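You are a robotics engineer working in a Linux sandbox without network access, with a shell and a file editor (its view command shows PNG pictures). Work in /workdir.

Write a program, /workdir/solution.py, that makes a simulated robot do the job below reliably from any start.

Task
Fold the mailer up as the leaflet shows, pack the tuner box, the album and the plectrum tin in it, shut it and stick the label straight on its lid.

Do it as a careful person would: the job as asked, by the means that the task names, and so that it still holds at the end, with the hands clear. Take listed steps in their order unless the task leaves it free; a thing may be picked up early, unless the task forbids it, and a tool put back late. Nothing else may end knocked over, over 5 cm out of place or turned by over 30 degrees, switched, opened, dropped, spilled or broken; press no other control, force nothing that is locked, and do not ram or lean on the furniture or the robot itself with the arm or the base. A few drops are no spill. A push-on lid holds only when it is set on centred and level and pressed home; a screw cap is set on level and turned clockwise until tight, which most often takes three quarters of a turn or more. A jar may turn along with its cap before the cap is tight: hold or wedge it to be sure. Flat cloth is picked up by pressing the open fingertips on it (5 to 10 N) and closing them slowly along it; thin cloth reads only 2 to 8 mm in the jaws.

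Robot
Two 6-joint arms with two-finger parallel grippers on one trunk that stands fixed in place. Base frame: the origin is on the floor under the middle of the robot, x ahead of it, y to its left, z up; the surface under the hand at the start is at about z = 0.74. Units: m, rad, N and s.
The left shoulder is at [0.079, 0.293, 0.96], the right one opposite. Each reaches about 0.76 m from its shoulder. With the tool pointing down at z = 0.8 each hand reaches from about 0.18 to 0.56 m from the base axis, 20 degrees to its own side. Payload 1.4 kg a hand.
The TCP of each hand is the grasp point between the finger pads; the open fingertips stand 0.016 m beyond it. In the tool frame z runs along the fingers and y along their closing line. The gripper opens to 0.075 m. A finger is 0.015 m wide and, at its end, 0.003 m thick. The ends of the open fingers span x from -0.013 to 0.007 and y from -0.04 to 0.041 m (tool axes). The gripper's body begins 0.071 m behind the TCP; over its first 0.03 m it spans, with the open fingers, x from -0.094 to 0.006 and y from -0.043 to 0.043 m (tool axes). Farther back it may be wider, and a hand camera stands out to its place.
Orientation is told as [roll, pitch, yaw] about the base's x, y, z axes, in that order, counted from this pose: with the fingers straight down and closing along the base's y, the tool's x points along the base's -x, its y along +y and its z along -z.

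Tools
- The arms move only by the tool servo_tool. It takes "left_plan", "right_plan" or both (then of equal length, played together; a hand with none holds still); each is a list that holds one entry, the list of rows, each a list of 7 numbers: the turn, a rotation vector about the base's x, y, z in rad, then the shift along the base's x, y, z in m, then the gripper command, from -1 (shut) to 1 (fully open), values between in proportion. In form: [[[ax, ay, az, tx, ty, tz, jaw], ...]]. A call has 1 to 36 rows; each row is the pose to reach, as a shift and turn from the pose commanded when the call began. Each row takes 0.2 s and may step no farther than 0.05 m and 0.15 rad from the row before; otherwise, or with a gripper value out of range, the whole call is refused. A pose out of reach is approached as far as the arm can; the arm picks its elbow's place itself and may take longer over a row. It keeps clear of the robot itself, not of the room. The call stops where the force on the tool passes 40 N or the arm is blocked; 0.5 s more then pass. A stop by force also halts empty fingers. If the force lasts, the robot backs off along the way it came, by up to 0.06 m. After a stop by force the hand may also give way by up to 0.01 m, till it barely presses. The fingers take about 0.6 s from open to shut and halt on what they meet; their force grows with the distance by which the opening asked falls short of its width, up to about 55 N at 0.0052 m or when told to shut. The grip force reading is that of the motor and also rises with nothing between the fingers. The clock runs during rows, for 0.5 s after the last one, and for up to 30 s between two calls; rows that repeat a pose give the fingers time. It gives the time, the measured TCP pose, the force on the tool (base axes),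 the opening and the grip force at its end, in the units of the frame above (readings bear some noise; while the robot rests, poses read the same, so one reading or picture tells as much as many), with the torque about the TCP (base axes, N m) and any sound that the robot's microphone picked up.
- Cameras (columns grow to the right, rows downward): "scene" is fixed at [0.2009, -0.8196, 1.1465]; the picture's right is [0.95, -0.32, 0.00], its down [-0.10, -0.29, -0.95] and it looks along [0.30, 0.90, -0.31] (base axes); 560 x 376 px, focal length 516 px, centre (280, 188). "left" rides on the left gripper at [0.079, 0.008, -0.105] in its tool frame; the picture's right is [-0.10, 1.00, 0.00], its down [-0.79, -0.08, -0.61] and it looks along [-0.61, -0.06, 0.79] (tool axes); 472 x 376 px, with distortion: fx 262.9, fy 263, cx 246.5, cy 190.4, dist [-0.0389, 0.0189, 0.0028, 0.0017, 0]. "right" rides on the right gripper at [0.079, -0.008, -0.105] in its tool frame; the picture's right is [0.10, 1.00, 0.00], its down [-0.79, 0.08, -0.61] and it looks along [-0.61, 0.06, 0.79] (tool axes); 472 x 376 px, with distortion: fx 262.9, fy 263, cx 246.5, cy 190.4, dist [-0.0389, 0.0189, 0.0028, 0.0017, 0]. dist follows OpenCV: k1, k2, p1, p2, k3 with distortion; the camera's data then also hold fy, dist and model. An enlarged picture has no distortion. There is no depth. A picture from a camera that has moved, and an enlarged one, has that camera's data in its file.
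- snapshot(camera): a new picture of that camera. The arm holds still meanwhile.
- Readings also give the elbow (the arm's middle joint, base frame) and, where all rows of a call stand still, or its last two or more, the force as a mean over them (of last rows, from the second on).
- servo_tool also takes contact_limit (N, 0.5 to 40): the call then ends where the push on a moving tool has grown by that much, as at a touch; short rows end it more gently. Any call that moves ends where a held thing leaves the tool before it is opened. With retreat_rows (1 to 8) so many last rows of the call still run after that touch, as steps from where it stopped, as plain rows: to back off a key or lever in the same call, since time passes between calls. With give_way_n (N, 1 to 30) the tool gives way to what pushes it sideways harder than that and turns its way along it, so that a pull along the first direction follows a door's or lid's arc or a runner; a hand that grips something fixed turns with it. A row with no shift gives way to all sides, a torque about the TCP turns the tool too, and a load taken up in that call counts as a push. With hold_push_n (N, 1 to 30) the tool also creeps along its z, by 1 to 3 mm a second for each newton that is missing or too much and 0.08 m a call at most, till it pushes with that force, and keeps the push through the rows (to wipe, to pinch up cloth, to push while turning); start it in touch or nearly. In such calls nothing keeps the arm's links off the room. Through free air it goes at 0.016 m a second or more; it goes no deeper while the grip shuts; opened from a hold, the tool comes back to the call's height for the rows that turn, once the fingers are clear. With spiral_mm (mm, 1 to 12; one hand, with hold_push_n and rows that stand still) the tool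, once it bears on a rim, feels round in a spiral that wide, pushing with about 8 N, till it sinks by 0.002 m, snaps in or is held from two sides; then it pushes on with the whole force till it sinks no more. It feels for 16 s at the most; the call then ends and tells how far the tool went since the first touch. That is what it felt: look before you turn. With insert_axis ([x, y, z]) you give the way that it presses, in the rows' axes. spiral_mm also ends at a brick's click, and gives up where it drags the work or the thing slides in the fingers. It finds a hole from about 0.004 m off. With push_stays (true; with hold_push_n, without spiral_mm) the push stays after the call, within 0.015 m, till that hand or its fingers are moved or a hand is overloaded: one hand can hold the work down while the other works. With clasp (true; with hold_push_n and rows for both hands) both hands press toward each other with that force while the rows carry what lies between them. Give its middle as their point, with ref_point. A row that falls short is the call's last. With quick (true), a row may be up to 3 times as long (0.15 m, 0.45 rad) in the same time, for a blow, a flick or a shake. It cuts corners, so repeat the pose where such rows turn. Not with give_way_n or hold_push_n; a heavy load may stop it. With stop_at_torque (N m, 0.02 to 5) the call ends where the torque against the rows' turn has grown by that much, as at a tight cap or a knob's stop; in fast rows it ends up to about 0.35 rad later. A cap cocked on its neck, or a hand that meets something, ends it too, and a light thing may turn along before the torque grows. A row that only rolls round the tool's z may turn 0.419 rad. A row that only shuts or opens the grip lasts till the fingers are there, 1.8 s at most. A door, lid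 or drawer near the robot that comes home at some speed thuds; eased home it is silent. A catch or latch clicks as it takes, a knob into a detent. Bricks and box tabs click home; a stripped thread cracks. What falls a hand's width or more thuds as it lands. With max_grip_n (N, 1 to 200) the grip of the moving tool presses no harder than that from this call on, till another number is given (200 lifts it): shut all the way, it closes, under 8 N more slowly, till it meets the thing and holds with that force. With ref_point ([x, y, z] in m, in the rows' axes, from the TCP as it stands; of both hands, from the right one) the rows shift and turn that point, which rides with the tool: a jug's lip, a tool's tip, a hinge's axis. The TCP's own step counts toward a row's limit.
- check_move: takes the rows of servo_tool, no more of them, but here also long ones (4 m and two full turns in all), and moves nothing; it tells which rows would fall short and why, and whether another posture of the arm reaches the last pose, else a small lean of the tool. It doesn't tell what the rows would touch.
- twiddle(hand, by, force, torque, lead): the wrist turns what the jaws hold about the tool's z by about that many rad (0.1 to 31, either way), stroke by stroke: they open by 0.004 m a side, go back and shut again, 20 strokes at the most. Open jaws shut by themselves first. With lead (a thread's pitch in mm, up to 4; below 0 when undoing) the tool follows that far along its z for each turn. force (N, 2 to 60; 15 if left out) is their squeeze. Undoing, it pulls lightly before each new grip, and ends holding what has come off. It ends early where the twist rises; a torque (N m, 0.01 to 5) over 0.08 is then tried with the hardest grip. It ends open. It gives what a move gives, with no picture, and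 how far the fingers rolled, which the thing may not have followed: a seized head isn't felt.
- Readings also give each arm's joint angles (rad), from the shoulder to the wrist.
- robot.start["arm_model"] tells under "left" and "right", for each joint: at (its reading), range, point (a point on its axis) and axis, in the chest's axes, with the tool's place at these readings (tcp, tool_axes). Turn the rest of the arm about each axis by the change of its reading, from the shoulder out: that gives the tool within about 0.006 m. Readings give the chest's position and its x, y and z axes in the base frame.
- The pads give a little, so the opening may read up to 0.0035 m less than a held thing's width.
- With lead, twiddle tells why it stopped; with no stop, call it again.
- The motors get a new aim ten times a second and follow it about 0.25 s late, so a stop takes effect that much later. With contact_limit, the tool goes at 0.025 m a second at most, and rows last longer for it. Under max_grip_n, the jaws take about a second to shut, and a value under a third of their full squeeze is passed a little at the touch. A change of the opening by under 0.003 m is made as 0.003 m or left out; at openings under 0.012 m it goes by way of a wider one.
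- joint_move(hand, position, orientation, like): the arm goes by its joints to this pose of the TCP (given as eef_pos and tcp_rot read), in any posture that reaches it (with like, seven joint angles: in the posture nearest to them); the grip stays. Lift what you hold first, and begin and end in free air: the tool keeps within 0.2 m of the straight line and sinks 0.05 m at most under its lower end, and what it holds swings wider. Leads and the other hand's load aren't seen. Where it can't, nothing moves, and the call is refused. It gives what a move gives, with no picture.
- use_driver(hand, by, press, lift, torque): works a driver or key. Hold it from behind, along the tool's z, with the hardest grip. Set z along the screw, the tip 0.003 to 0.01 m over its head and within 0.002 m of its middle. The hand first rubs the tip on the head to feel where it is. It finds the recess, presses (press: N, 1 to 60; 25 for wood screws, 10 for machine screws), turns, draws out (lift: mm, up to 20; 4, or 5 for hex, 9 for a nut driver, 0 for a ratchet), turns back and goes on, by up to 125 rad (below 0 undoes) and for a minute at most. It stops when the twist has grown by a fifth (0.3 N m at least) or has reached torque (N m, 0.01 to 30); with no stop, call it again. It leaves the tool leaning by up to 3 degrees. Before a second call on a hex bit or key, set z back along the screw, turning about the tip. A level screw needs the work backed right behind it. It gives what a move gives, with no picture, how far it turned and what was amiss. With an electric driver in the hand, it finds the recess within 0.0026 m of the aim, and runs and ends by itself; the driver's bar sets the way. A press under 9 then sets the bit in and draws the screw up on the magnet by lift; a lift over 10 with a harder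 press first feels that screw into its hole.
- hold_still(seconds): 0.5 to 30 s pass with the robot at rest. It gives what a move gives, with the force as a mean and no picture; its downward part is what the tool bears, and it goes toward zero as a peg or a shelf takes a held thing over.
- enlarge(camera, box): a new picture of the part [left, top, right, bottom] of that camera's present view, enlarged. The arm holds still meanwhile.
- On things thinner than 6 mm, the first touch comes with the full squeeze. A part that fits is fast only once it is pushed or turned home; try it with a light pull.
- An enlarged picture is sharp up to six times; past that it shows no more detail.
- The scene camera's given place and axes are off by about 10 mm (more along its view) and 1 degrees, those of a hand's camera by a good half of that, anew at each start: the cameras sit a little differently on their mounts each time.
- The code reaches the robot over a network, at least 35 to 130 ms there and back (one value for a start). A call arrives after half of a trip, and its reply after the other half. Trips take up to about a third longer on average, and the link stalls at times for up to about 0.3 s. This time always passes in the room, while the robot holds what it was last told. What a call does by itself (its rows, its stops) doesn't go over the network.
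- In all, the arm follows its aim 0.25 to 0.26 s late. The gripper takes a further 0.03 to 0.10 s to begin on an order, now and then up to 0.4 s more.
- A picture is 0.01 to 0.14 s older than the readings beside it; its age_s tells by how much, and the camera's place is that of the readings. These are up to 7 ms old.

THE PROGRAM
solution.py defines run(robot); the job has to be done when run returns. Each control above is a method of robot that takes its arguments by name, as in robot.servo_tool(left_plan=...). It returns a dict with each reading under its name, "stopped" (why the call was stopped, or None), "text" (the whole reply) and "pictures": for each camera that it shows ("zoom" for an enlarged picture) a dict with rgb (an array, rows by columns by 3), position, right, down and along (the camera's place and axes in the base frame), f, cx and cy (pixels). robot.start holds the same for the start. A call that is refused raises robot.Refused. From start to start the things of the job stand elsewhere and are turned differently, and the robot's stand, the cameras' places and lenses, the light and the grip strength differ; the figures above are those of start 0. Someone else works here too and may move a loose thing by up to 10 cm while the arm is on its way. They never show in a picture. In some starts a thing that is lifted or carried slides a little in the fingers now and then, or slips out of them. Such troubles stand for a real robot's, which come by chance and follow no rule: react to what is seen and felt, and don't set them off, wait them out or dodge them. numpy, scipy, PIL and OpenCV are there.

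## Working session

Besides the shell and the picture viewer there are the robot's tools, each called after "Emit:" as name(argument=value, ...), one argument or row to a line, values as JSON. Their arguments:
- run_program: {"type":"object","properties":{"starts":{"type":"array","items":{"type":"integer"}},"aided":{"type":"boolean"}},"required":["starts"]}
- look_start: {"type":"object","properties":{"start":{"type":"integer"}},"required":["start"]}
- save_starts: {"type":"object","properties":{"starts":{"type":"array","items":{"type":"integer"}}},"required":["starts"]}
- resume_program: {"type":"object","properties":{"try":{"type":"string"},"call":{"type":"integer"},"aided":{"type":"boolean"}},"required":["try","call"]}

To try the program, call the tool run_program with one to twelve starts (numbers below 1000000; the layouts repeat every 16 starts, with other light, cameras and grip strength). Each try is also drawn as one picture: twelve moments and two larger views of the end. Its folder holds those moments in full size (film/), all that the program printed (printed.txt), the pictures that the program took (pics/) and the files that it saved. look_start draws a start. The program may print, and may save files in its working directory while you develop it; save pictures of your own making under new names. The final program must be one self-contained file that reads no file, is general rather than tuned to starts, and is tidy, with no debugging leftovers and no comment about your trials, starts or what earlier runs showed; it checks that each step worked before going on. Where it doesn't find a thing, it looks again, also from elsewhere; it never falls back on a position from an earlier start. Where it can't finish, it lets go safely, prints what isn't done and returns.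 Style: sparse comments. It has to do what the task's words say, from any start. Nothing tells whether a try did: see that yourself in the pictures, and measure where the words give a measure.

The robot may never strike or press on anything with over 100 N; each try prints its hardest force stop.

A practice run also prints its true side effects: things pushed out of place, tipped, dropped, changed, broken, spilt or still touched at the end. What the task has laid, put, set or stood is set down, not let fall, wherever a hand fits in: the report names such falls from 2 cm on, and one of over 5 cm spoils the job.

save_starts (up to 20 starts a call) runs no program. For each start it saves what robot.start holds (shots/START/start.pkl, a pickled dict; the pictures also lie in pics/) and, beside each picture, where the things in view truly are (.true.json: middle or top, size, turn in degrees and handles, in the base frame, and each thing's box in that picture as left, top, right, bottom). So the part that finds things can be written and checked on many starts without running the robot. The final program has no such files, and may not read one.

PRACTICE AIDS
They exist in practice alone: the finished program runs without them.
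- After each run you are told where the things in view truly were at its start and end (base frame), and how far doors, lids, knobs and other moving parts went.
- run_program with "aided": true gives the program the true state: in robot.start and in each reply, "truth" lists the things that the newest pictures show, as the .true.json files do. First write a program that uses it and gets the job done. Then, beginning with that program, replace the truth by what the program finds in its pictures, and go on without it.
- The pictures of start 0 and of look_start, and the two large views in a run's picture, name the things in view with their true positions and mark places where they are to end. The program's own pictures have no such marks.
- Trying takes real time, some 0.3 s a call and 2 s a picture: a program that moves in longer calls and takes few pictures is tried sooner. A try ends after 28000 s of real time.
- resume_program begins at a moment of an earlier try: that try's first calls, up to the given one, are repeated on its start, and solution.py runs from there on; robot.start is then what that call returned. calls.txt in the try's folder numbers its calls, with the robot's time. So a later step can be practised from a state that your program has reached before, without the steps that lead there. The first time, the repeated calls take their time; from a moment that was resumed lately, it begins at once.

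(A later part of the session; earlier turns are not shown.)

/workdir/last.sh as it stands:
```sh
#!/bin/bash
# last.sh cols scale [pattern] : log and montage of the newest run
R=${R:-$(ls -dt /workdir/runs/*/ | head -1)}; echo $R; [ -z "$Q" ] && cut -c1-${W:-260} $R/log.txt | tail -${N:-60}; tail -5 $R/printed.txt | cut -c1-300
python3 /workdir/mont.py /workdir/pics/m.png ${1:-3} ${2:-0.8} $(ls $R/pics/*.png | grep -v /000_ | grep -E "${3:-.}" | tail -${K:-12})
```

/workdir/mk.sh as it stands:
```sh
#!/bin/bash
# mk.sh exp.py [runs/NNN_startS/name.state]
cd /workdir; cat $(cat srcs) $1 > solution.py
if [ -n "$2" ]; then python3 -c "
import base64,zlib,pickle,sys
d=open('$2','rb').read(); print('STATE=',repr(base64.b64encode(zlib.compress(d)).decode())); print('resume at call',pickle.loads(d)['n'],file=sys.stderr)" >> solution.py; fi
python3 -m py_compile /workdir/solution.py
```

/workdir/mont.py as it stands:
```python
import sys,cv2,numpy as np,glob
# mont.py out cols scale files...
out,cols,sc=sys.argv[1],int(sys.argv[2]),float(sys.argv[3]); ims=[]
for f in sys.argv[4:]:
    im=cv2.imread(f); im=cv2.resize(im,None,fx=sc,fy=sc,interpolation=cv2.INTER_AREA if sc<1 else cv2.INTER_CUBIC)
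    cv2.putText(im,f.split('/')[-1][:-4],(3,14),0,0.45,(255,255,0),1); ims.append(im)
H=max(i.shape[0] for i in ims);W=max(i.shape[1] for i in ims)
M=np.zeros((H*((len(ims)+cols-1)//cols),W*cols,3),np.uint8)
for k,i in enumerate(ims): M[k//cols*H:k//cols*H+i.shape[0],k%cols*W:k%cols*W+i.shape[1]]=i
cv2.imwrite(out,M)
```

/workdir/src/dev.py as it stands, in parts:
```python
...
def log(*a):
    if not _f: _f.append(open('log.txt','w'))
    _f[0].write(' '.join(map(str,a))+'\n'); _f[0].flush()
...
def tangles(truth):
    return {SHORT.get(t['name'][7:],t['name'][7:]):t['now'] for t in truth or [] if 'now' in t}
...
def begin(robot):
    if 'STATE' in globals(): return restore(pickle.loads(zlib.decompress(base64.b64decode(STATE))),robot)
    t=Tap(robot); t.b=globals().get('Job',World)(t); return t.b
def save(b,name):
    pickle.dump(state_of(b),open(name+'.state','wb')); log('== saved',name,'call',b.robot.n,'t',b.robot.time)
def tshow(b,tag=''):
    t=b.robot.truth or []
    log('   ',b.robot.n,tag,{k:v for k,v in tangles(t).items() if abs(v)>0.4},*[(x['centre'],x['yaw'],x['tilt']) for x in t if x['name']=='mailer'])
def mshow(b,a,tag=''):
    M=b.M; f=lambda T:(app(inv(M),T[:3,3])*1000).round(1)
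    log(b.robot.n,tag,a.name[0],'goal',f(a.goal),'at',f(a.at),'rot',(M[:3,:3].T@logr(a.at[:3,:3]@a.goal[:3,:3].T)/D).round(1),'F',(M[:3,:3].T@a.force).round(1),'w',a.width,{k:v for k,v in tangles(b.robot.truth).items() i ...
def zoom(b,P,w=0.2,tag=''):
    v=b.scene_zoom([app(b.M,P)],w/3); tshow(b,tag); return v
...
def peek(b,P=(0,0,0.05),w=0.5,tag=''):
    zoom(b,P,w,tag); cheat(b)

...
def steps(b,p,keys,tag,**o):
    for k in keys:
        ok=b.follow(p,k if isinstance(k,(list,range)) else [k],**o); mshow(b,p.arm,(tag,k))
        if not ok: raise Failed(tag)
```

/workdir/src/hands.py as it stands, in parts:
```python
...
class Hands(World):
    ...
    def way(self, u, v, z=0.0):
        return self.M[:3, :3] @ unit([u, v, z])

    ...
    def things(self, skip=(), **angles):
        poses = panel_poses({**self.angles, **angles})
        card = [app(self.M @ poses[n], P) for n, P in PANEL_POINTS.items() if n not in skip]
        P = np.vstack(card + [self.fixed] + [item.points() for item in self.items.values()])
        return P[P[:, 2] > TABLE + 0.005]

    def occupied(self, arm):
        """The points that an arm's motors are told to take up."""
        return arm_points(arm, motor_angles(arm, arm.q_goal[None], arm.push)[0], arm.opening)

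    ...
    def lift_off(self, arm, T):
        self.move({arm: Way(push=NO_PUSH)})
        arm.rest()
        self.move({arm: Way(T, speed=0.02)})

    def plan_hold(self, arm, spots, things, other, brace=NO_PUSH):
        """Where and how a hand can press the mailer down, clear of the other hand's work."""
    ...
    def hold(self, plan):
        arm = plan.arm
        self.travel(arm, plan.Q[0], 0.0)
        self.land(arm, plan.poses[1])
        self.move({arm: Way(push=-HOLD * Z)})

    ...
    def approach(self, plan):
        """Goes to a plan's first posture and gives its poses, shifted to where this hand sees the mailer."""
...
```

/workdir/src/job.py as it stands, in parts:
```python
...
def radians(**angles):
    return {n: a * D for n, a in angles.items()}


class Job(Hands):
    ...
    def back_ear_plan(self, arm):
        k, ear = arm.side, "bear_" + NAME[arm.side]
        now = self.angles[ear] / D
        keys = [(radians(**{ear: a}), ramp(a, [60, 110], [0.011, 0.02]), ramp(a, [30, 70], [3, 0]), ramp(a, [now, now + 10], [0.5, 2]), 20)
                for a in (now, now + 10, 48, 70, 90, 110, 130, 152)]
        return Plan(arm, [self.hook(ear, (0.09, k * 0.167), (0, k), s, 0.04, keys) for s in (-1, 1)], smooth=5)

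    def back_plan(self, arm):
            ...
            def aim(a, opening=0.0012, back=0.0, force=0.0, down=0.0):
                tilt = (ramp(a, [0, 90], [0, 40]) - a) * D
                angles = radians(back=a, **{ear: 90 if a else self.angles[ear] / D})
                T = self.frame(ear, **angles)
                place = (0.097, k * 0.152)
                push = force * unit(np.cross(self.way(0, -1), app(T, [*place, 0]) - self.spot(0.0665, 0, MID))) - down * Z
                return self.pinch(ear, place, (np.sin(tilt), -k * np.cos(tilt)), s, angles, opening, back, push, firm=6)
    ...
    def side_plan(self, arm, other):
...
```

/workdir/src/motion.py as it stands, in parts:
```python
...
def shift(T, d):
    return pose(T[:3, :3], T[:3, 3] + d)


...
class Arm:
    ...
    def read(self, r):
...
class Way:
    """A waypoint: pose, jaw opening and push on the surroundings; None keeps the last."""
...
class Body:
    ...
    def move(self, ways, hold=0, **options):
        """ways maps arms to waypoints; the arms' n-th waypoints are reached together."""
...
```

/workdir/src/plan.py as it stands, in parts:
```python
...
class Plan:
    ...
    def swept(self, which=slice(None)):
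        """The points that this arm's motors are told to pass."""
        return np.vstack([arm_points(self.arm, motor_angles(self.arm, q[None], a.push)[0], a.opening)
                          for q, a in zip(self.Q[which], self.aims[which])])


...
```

View /workdir/pics/m.png

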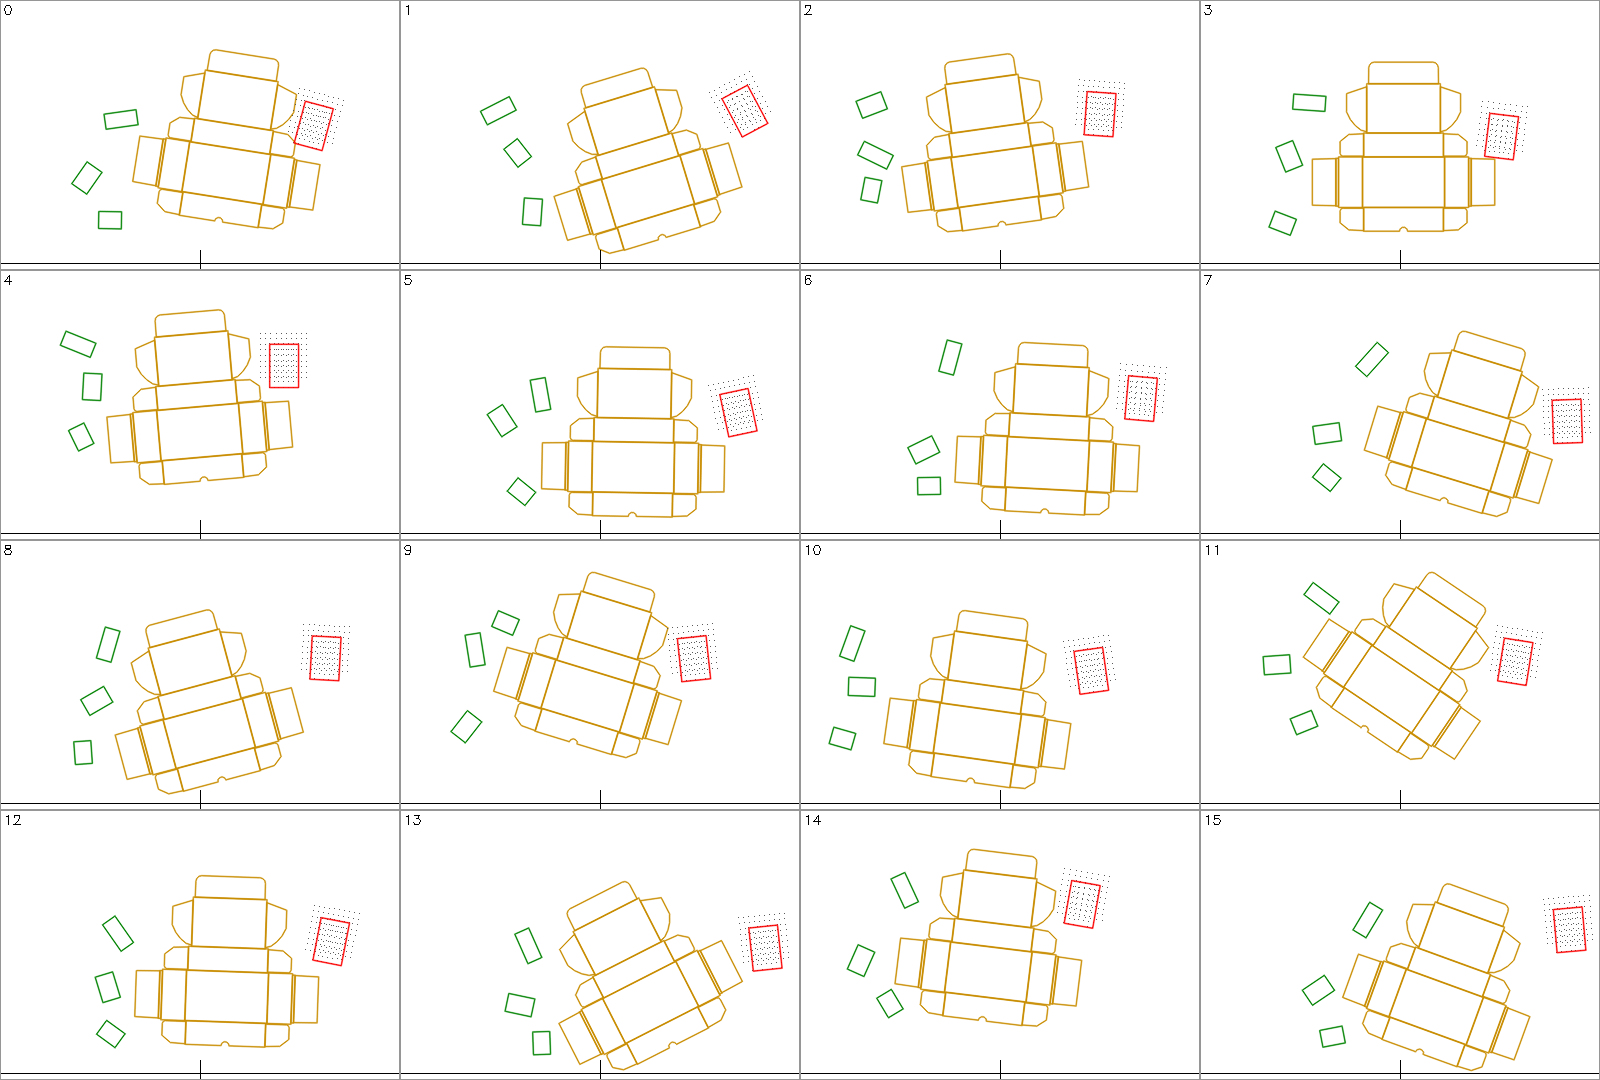

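```bash
cd /workdir; python3 - <<'E'
s=open('src/job.py').read()
s=s.replace('angles = radians(back=a, **{ear: 90 if a else self.angles[ear] / D})','angles = radians(back=a, lid=-12, **{ear: 90 if a else self.angles[ear] / D})')
open('src/job.py','w').write(s)
s=open('src/dev.py').read()
s=s.replace("""def mshow(b,a,tag=''):""","""_last={}
def changed(b):
    t=tangles(b.robot.truth); d={k:v for k,v in t.items() if abs(v-_last.get(k,0))>0.9}; _last.update(d); return d
def mshow(b,a,tag=''):""")
s=s.replace("""'w',a.width,{k:v for k,v in tangles(b.robot.truth).items() if abs(v)>0.4})
def zoom""","""'w',a.width,changed(b))
def zoom""")
s=s.replace("log('   ',b.robot.n,tag,{k:v for k,v in tangles(t).items() if abs(v)>0.4},","log('   ',b.robot.n,tag,changed(b),")
open('src/dev.py','w').write(s)
E
cat > exp/e25.py <<'E'
def run(robot):
    b=begin(robot); L,R=b.left,b.right; b.angles['bear_l']=86*D
    p=b.back_ear_plan(R); now=b.angles['bear_r']; b.angles['bear_r']=86*D; q=b.back_plan(R); b.angles['bear_r']=now
    th=np.vstack([b.things(back=a*D) for a in (0,45,70,90)])
    h=b.plan_hold(L,[(0,0.04),(0,0.06)],th,np.vstack([p.swept(),q.swept()]),b.way(1,0)*3)
    b.approach(p); b.hold(h)
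    steps(b,p,[1,2,range(3,10)],'ear',speed=0.006); b.robot.hold_still(seconds=3); zoom(b,(0.05,-0.05,0.03),0.5)
    steps(b,p,[[8,7,6,5]],'off',loaded=False); b.move({R:Way(shift(R.goal,0.04*Z))}); b.angles['bear_r']=86*D; save(b,'bears')
    b.approach(q); steps(b,q,[1,2],'grasp'); b.move({R:Way()},hold=2); peek(b)
    steps(b,q,[3,4,5,6,7,8,9],'swing',speed=0.005); peek(b); assert b.angles['back']>1.3
    b.lift_off(L,h.poses[0]); b.angles['back']=91*D; save(b,'back'); 
    s=b.side_plan(L,b.occupied(R)); log(np.round(s.costs)); b.approach(s); peek(b)
    for ks in ([1,2,[3,4],[5,6],[7,8],9],[10,11,12,13],[14,15,16,17],[18,19,20]):
        steps(b,s,ks,'side',speed=0.005); zoom(b,(0,0.08,0.05),0.3)
    save(b,'side')
E
./mk.sh exp/e25.py runs/035_start3/bear1.state
```

```text
resume at call 222
```

Emit:
resume_program(
  try="035_start3",
  call=222,
  aided=true,
)

```text
start 3: the program crashed; ended at 454 s after 34 calls; force stops 0; side effects: ml box is still touched; ml box right back ear is still touched; picture: runs/036_start3/film.png
truly, at the start (base frame, m): mailer middle [0.364, -0.008, 0.741], turned -90.0 degrees; tuner box middle [0.432, 0.293, 0.749], turned 22.0 degrees; mailer inside top [0.368, -0.008, 0.743], turned -90.0 degrees; album middle [0.573, 0.24, 0.748], turned 86.0 degrees; plectrum tin middle [0.256, 0.31, 0.748], turned -111.0 degrees; label middle [0.484, -0.266, 0.815], turned -97.0 degrees; mailer front wall middle [0.266, -0.007, 0.741], turned to 0.0 degrees (shut 90.0, open 0.0); mailer right front ear middle [0.266, -0.142, 0.741], turned to -0.0 degrees (shut 90.0, open 0.0); mailer left inner wall middle [0.365, 0.201, 0.741], turned to 0.0 degrees (shut 90.0, open 0.0); mailer right outer wall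 middle [0.362, -0.148, 0.741], turned to 0.0 degrees (shut 90.0, open 0.0); mailer left wall top middle [0.365, 0.167, 0.741], turned to 0.0 degrees (shut 90.0, open 0.0); mailer right wall top middle [0.362, -0.183, 0.741], turned to 0.0 degrees (shut 90.0, open 0.0); mailer left outer wall middle [0.365, 0.132, 0.741], turned to 0.0 degrees (shut 90.0, open 0.0); mailer left front ear middle [0.268, 0.128, 0.741], turned to -0.0 degrees (shut 90.0, open 0.0); mailer right inner wall middle [0.362, -0.217, 0.741], turned to 0.0 degrees (shut 90.0, open 0.0); mailer back wall middle [0.462, -0.009, 0.741], turned to -0.0 degrees (shut 90.0, open 0.0)
truly, at the end (base frame, m): mailer middle [0.339, -0.01, 0.741], turned -98.0 degrees; tuner box middle [0.432, 0.293, 0.749], turned 22.0 degrees; mailer inside top [0.343, -0.011, 0.743], turned -98.0 degrees; album middle [0.573, 0.24, 0.748], turned 86.0 degrees; plectrum tin middle [0.256, 0.31, 0.748], turned -111.0 degrees; label middle [0.484, -0.266, 0.815], turned -97.0 degrees; mailer right back ear middle [0.401, -0.121, 0.783], turned to 96.7 degrees (shut 90.0, open 0.0); mailer left front ear middle [0.313, 0.101, 0.775], turned to 86.8 degrees (shut 90.0, open 0.0); mailer front wall middle [0.269, -0.001, 0.773], turned to 82.7 degrees (shut 90.0, open 0.0); mailer left outer wall middle [0.358, 0.129, 0.742], turned to 0.0 degrees (shut 90.0, open 0.0); mailer right outer wall middle [0.32, -0.149, 0.741], turned to 0.0 degrees (shut 90.0, open 0.0); mailer left back ear middle [0.43, 0.087, 0.783], turned to 83.4 degrees (shut 90.0, open 0.0); mailer back wall middle [0.432, -0.023, 0.758], turned to 31.1 degrees (shut 90.0, open 0.0); mailer right front ear middle [0.284, -0.11, 0.775], turned to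 87.7 degrees (shut 90.0, open 0.0); mailer right lid wing middle [0.498, -0.153, 0.809], turned to 0.6 degrees (shut 90.0, open 0.0); mailer right wall top middle [0.315, -0.183, 0.742], turned to 0.7 degrees (shut 90.0, open 0.0)
truly, parts that move: mailer front wall turns from 90 (shut) to 0 (open) degrees: 0 at the start, 0 to 85.6 on the way, 82.7 at the end; mailer right front ear turns from 90 (shut) to 0 (open) degrees: -0 at the start, -1 to 154.5 on the way, 87.7 at the end; mailer left inner wall turns from 90 (shut) to 0 (open) degrees: 0 at the start, -0.2 to 43.8 on the way, 17.2 at the end; mailer right outer wall turns from 90 (shut) to 0 (open) degrees: 0 at the start, -0.1 to 0.7 on the way, 0 at the end; mailer left wall top turns from 90 (shut) to 0 (open) degrees: 0 at the start, -0.1 to 4.6 on the way, 0.5 at the end; mailer right wall top turns from 90 (shut) to 0 (open) degrees: 0 at the start, 0 to 4.2 on the way, 0.7 at the end; mailer left outer wall turns from 90 (shut) to 0 (open) degrees: 0 at the start, -0.2 to 0.7 on the way, 0 at the end; mailer left front ear turns from 90 (shut) to 0 (open) degrees: -0 at the start, -0.9 to 152.9 on the way, 86.8 at the end
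Traceback (most recent call last):
  File "solution.py", line 1312, in run
    steps(b,q,[3,4,5,6,7,8,9],'swing',speed=0.005); peek(b); assert b.angles['back']>1.3
                                                                    ^^^^^^^^^^^^^^^^^^^^
AssertionError
```

```bash
cd /workdir; N=90 W=230 K=8 ./last.sh 3 0.8 zoom | grep -v -E "travel"
```

```text
/workdir/runs/036_start3/
   sight right 0.91 [ 1.7 -2.9 -1. ]
234 ('ear', 1) r goal [  98.8 -154.7   12.4] at [  96.2 -154.7    9.9] rot [-0.1  0.7  0.4] F [-1.3 -1.5  1.9] w 0.04 {'bear_r': 11.8, 'fear_l': 86.8, 'front': 82.7, 'inner_r': 16.9, 'bear_l': 83.5}
235 ('ear', 2) r goal [  98.5 -145.7   12.7] at [ 101.4 -143.6   12.5] rot [ 0.5 -0.9 -0.1] F [-1.8 -4.3  2. ] w 0.0403 {'bear_r': 14.0}
236 ('ear', range(3, 10)) r goal [ 92.  -52.2  27.3] at [ 93.1 -47.8  25.7] rot [ 1.  -0.2 -0.2] F [-2.9 -3.6  0.9] w 0.04 {'bear_r': 157.1}
    238  {} ([0.347, -0.009, 0.741], -93.0, 0)
239 ('off', [8, 7, 6, 5]) r goal [  96.4 -107.7   52.9] at [  92.1 -109.3   48.8] rot [-0.4  0.6  0.3] F [ 2.6  1.5 -0.6] w 0.04 {'bear_r': 90.6}
== saved bears call 240 t 436.3
   sight right 0.76 [ 3.9  0.5 -1.7]
245 ('grasp', 1) r goal [ 100.8 -107.5   46.7] at [  97.7 -110.    43.1] rot [-0.7  0.4  0.5] F [ 0.4 -0.9  1.4] w 0.04 {}
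246 ('grasp', 2) r goal [ 100.8 -107.5   46.7] at [  98.3 -106.9   42. ] rot [ 0.2  0.7 -0.4] F [3.5 2.  0.8] w 0.0022 {'bear_r': 85.9, 'back': 1.3}
    248  {} ([0.347, -0.009, 0.741], -93.0, 0)
249 ('swing', 3) r goal [  89.4 -104.3   52.1] at [  88.3 -105.3   45.4] rot [ 0.1  0.3 -1.5] F [ 8.   0.6 -3.4] w 0.0022 {'bear_r': 90.0, 'back': 7.2}
250 ('swing', 4) r goal [  72.2 -104.3   55.7] at [  75.3 -108.2   48.1] rot [-0.4 -0.2 -3.3] F [10.2  1.4 -3.2] w 0.0022 {'bear_r': 90.9, 'back': 13.2, 'fear_r': 87.7}
251 ('swing', 5) r goal [  52.9 -104.3   53.4] at [  64.3 -108.9   50.1] rot [ 0.1 -1.7 -4. ] F [ 9.7  0.2 -1.9] w 0.0022 {'back': 20.9}
252 ('swing', 6) r goal [  35.6 -104.3   44.5] at [  57.2 -108.2   51. ] rot [ 0.5 -4.5 -4.2] F [ 9.5 -2.   2.8] w 0.0022 {'back': 27.5}
253 ('swing', 7) r goal [  25.4 -104.2   34.3] at [  55.8 -106.8   50.2] rot [ 1.1 -6.6 -4.8] F [ 4.8 -4.2 15.1] w 0.0022 {'back': 28.5}
254 ('swing', 8) r goal [  21.8 -104.1   29. ] at [  52.8 -105.3   49.4] rot [ 0.4 -7.  -4.6] F [ 2.4 -3.9 18.5] w 0.0022 {'bear_r': 94.2, 'back': 31.9}
255 ('swing', 9) r goal [  21.3 -104.1   30.3] at [  55.2 -102.2   51.1] rot [ 1.3 -7.7 -5. ] F [-0.4 -4.1 23.6] w 0.0022 {'bear_r': 96.6}
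    256  {} ([0.339, -0.01, 0.741], -98.0, 0)
  File "solution.py", line 1312, in run
    steps(b,q,[3,4,5,6,7,8,9],'swing',speed=0.005); peek(b); assert b.angles['back']>1.3
                                                                    ^^^^^^^^^^^^^^^^^^^^
AssertionError
```

View /workdir/pics/m.png

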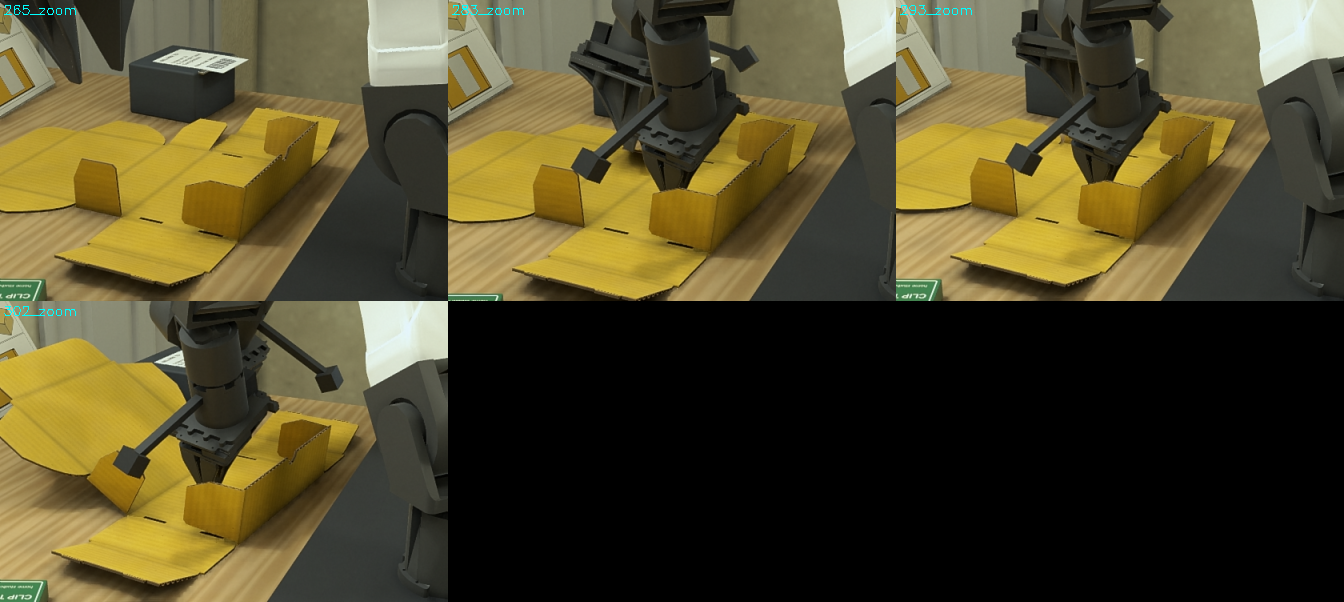

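```bash
cd /workdir && wc -l src/*.py && ls exp runs | tail -80
```

```text
   91 src/base.py
  102 src/dev.py
  124 src/hands.py
  154 src/job.py
  212 src/motion.py
  200 src/plan.py
  267 src/vision.py
  152 src/world.py
 1302 total
exp:
common.py
e1.py
e10.py
e11.py
e12.py
e13.py
e14.py
e15.py
e16.py
e17.py
e18.py
e19.py
e2.py
e20.py
e21.py
e22.py
e23.py
e24.py
e25.py
e3.py
e4.py
e5.py
e6.py
e7.py
e8.py
e9.py
old_job.py
x.py

runs:
002_start0
003_start0
004_start0
005_start0
006_start0
006_start3
007_start0
008_start0
009_start0
010_start0
011_start0
012_start4
013_start13
013_start4
014_start4
015_start4
016_start4
017_start4
018_start4
019_start4
020_start4
021_start4
022_start4
023_start3
024_start3
025_start3
026_start3
027_start3
028_start3
029_start3
030_start3
031_start3
032_start3
033_start3
034_start3
035_start3
036_start3
```

```bash
cd /workdir && cat src/base.py src/motion.py
```

```text
import re

import numpy as np
import cv2
from scipy.spatial.transform import Rotation as Rot
from scipy.optimize import least_squares

X, Y, Z = np.eye(3)
DOWN = np.diag([-1.0, 1.0, -1.0])
D = np.pi / 180


def rv(v):
    return cv2.Rodrigues(np.asarray(v, float))[0]


def logr(R):
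    return Rot.from_matrix(R).as_rotvec()


def unit(v):
    v = np.asarray(v, float)
    return v / np.linalg.norm(v)


def pose(R, p):
    T = np.eye(4)
    T[:3, :3], T[:3, 3] = R, p
    return T


def inv(T):
    return pose(T[:3, :3].T, -T[:3, :3].T @ T[:3, 3])


def app(T, P):
    return np.asarray(P, float) @ T[:3, :3].T + T[:3, 3]


def turn(axis, point, angle):
    R = rv(np.asarray(axis, float) * angle)
    return pose(R, np.asarray(point, float) - R @ point)


class Chain:
    """Forward and inverse kinematics of one arm."""

    def __init__(self, model, chest):
        self.idx = [i for i, a in enumerate(model["axis"]) if np.linalg.norm(a) > 0.5]
        self.axis = [unit(model["axis"][i]) for i in self.idx]
        self.point = [np.array(model["point"][i]) + chest for i in self.idx]
        self.q0 = np.array(model["at"])[self.idx]
        self.lo, self.hi = np.array(model["range"])[self.idx].T
        U, _, V = np.linalg.svd(np.array(model["tool_axes"]).T)
        self.T0 = pose(U @ V, np.array(model["tcp"]) + chest)

    def fk(self, q, jac=False):
        T, axes, points = np.eye(4), [], []
        for a, p, d in zip(self.axis, self.point, q - self.q0):
            axes.append(T[:3, :3] @ a)
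            points.append(app(T, p))
            T = T @ turn(a, p, d)
        T = T @ self.T0
        if not jac:
            return T
        axes, points = np.array(axes), np.array(points)
        return T, np.vstack([np.cross(axes, T[:3, 3] - points).T, axes.T]), points

    def batch(self, Q):
        """Turns, tip places, joint points and joint axes for many postures."""
        R, t, points, axes = np.eye(3)[None], np.zeros((len(Q), 3)), [], []
        for a, p, d in zip(self.axis, self.point, (Q - self.q0).T[..., None, None]):
            K = np.array([[0, -a[2], a[1]], [a[2], 0, -a[0]], [-a[1], a[0], 0]])
            points.append(R @ p + t)
            R = R @ (np.eye(3) + np.sin(d) * K + (1 - np.cos(d)) * (K @ K))
            axes.append(R @ a)
            t = points[-1] - R @ p
        return R @ self.T0[:3, :3], R @ self.T0[:3, 3] + t, np.stack(points, 1), np.stack(axes, 1)

    def ik(self, T, q=None, margin=0.03):
        q = (self.q0 if q is None else q).copy()
        w = np.array([1, 1, 1, 0.2, 0.2, 0.2])
        for _ in range(60):
            F, J, _ = self.fk(q, True)
            e = w * np.r_[T[:3, 3] - F[:3, 3], logr(T[:3, :3] @ F[:3, :3].T)]
            if np.linalg.norm(e) < 2e-5:
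                break
            J = J * w[:, None]
            dq = np.linalg.solve(J.T @ J + (1e-5 + 0.02 * np.linalg.norm(e)) * np.eye(6), J.T @ e)
            q = np.clip(q + dq / max(1, np.abs(dq).max() / 0.4), self.lo + margin, self.hi - margin)
        return q, np.linalg.norm(e)


SIDES = ("left", "right")
LAG = np.array([0.006, 0.028, 0.019, 0.025, 0.021, 0.020])  # rad a joint trails by friction
KP = np.array([80.0, 80.0, 80.0, 10.0, 10.0, 10.0])  # N m / rad
SAG = np.array([0, 0, 0.14, 0.33, 0.06, 0]) * D  # rad / N m
FLEX = np.array([0.12, 0.1, 0.08, 0.25, 0.4, 0]) * D  # rad / N m under a push
LASH = np.array([0.13, 0.1, 0.06, 0.1, 0.12, 0.25]) * D
TIP = 0.016
NO_PUSH = np.zeros(3)


def tool(z, x, p):
    """Fingertip pose at p with the fingers along z and the camera's side toward x."""
    z = unit(z)
    x = unit(np.asarray(x, float) - z * np.dot(x, z))
    return pose(np.c_[x, np.cross(z, x), z], p)


def shift(T, d):
    return pose(T[:3, :3], T[:3, 3] + d)


def blend(A, B, t):
    w = logr(B[:3, :3] @ A[:3, :3].T)
    return pose(rv(w * t) @ A[:3, :3], A[:3, 3] + t * (B[:3, 3] - A[:3, 3]))


def gap(A, B):
    return np.linalg.norm(A[:3, 3] - B[:3, 3]), np.linalg.norm(logr(A[:3, :3] @ B[:3, :3].T))


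TO_TIP = pose(np.eye(3), [0, 0, TIP])


class Arm:
    """One arm. Poses are those of the fingertips; at and goal are true ones, cmd is the motors' own."""

    def __init__(self, name, start):
        self.name = name
        self.side = 1 if name == "left" else -1
        self.chain = Chain(start["arm_model"][name], np.array(start["chest position"]))
        self.chain.T0 = self.chain.T0 @ TO_TIP
        self.zero = np.zeros(6)  # joint zero errors
        self.mount = np.zeros(6)  # camera mount error
        self.lead = np.zeros(6)  # how far each joint's friction is taken up, -1 to 1
        self.push = NO_PUSH
        self.lever = np.zeros(3)  # where on the hand the push acts
        self.read(start)
        self.opening = self.width
        self.rebase()

    def bend(self, q, lead):
        """What sag and backlash add to the joint readings."""
        T, J, p = self.chain.fk(q, True)
        masses = [(1.0, (p[2] + p[3]) / 2, 3), (0.5, p[4], 4), (0.4, p[5], 5), (0.7, app(T, [-0.04, 0, -0.12]), 6)]
        load = [sum(m * 9.8 * np.cross(c - p[j], -Z) @ J[3:, j] for m, c, k in masses if k > j) for j in range(6)]
        return SAG * load - LASH * np.clip(lead, -1, 1) - FLEX * self.torques(T, J)

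    def torques(self, T, J):
        return J.T @ np.r_[self.push, np.cross(T[:3, :3] @ self.lever, self.push)]

    def read(self, r):
        R = Rot.from_euler("xyz", r[self.name + "_tcp_rot"]).as_matrix() @ DOWN
        self.reported = pose(R, r[self.name + "_eef_pos"]) @ TO_TIP
        q = np.array(r[self.name + "_joint angles"])[self.chain.idx]
        self.q_motor = self.chain.ik(self.reported, q, 0)[0]
        self.q = self.q_motor + self.zero + self.bend(self.q_motor, self.lead)
        self.at = self.chain.fk(self.q)
        self.force = np.array(r[self.name + "_ft_force"])
        self.width = r[self.name + "_width"]

    def rebase(self, cmd=None):
        self.cmd, self.goal, self.q_goal = self.reported if cmd is None else cmd, self.at, self.q
        self.lead, self.push = np.zeros(6), NO_PUSH

    def rest(self, keep_turn=True):
        """Takes the place where the tips have met something as the goal."""
        self.goal = pose((self.goal if keep_turn else self.at)[:3, :3], self.at[:3, 3])
        self.q_goal, self.lead = self.chain.ik(self.goal, self.q)[0], np.zeros(6)

    def command(self, T, push):
        """The command that brings the tips to T, allowing for friction and for the push wanted."""
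        q, _ = self.chain.ik(T, self.q_goal)
        self.lead = np.clip(self.lead + (q - self.q_goal) / 0.003, -1, 1)
        self.goal, self.q_goal, self.push = T, q, push
        return self.aim()

    def aim(self):
        T, J, _ = self.chain.fk(self.q_goal, True)
        q = self.q_goal - self.zero - self.bend(self.q_goal, self.lead) + LAG * self.lead + self.torques(T, J) / KP
        return self.chain.fk(np.clip(q, self.chain.lo + 0.015, self.chain.hi - 0.015))

    def correction(self):
        e = np.clip(self.q_goal - self.q, -0.03, 0.03)
        ahead = self.lead * LAG
        new = np.where(e * ahead > 0, ahead + e, np.sign(e) * LAG * 0.8)
        self.lead = np.where(np.abs(e) > [0.0012, 0.002, 0.002, 0.004, 0.004, 0.008], new, ahead) / LAG
        return self.aim()

    def solids(self, q=None, width=None):
        """Convex pieces that make up the hand, then those of the arm."""
        T, _, p = self.chain.fk(self.q if q is None else q, True)
        hand = [app(T, s) for s in hand_solids(self.width if width is None else width)]
        links = [(p[0] - 0.03 * Z, p[1], 0.05), (p[1], p[2], 0.045), (p[2], p[3], 0.045), (p[3], p[4], 0.042), (p[4], p[5], 0.04)]
        return hand, [np.vstack([a + r * BALL, b + r * BALL]) for a, b, r in links]


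def slab(x0, x1, y0, y1, z):
    return [(x, y, z) for x in (x0, x1) for y in (y0, y1)]


BALL = np.array([unit(np.subtract(p, 1)) for p in np.ndindex(3, 3, 3) if p != (1, 1, 1)])
FINGER = [(0, -0.006, 0.003), (-0.027, -0.031, 0.008), (-0.051, -0.052, 0.018), (-0.067, -0.094, 0.026), (-0.085, -0.094, 0.029)]


def hand_solids(width):
    out = []
    for s in (-1, 1):
        cuts = [slab(x, 0.006, s * width / 2, s * (width / 2 + t), z) for z, x, t in FINGER]
        out += [a + b for a, b in zip(cuts, cuts[1:])]
    half = max(0.046, width / 2 + 0.03)
    out.append(slab(-0.098, 0.006, -half, half, -0.085) + slab(-0.098, 0.006, -0.046, 0.046, -0.11))
    out.append(slab(-0.095, -0.014, -0.03, 0.03, -0.11) + slab(-0.075, -0.014, -0.03, 0.03, -0.17))
    out.append(slab(-0.02, 0.11, -0.02, 0.02, -0.115) + slab(-0.02, 0.11, -0.02, 0.02, -0.15))
    return [np.array(s) for s in out]


class Way:
    """A waypoint: pose, jaw opening and push on the surroundings; None keeps the last."""

    def __init__(self, T=None, opening=None, push=None, speed=0.03):
        self.T, self.opening, self.push, self.speed = T, opening, push, speed


class Body:
    """Both arms, moved by waypoints."""

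    def __init__(self, robot):
        self.robot = robot
        self.arms = {h: Arm(h, robot.start) for h in SIDES}
        self.left, self.right = self.arms["left"], self.arms["right"]
        self.reply = robot.start

    def send(self, rows, **options):
        count = len(next(iter(rows.values())))
        for a in range(0, count, 36):
            plans, first = {}, {h: self.arms[h].cmd for h in rows}
            for h, part in rows.items():
                arm, part = self.arms[h], part[a:a + 36]
                C = arm.cmd @ inv(TO_TIP)
                plans[h + "_plan"] = [[
                    [*map(float, logr(T[:3, :3] @ C[:3, :3].T)), *map(float, (T @ inv(TO_TIP) - C)[:3, 3]),
                     float(np.clip(w / 0.0375 - 1, -1, 1))] for T, w in part]]
                arm.cmd = part[-1][0]
            self.reply = self.robot.servo_tool(**plans, **options)
            for arm in self.arms.values():
                arm.read(self.reply)
            short = re.findall(r"(left|right) hand out of reach.*?\(row (\d+):.*?short by ([\d.]+) m", self.reply["text"])
            if self.reply["stopped"]:
                for h in rows:
                    self.arms[h].rebase()
                return False
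            if short:
                k = min(int(row) for _, row, _ in short)
                for h in rows:
                    A, B = (first[h], *[T for T, _ in rows[h][a:]])[k - 1:k + 1]
                    left = sum(float(d) for g, row, d in short if g == h and int(row) == k)
                    self.arms[h].rebase(blend(B, A, min(1.0, left / (gap(A, B)[0] + 1e-6))))
                return False
        return True

    def play(self, rows, **options):
        """Sends commands, with rows put in where a step would be too long."""
        last = {h: self.arms[h].cmd for h in rows}
        out = {h: [] for h in rows}
        for i in range(len(next(iter(rows.values())))):
            steps = [gap(last[h] @ inv(TO_TIP), rows[h][i][0] @ inv(TO_TIP)) for h in rows]
            n = int(max(max(d / 0.047, a / 0.14) for d, a in steps)) + 1
            for h in rows:
                T, w = rows[h][i]
                out[h] += [(blend(last[h], T, (k + 1) / n), w) for k in range(n)]
                last[h] = T
        return self.send(out, **options)

    def move(self, ways, hold=0, **options):
        """ways maps arms to waypoints; the arms' n-th waypoints are reached together."""
        ways = {a: w if isinstance(w, list) else [w] for a, w in ways.items()}
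        rows = {a.name: [] for a in ways}
        for i in range(max(map(len, ways.values()))):
            legs, n = {}, 1
            for a, ws in ways.items():
                w = ws[i] if i < len(ws) else Way()
                T = a.goal if w.T is None else w.T
                push = a.push if w.push is None else np.asarray(w.push, float)
                d, ang = gap(a.goal, T)
                n = max(n, int(np.ceil(max(d / w.speed, ang / 0.12, np.linalg.norm(push - a.push) / 3) - 1e-6)))
                a.opening = a.opening if w.opening is None else w.opening
                legs[a] = (a.goal, T, a.push, push)
            for a, (A, B, f, g) in legs.items():
                for t in np.arange(1, n + 1) / n:
                    rows[a.name].append((a.command(blend(A, B, t), f + t * (g - f)), a.opening))
        for h in rows:
            rows[h] += rows[h][-1:] * hold
        return self.play(rows, **options)

    def settle(self, *arms, tol=0.0012, tries=3):
        for _ in range(tries):
            off = [a for a in arms if gap(a.at, a.goal)[0] > tol]
            if not off:
                break
            self.play({a.name: [(a.correction(), a.opening)] for a in off})
```

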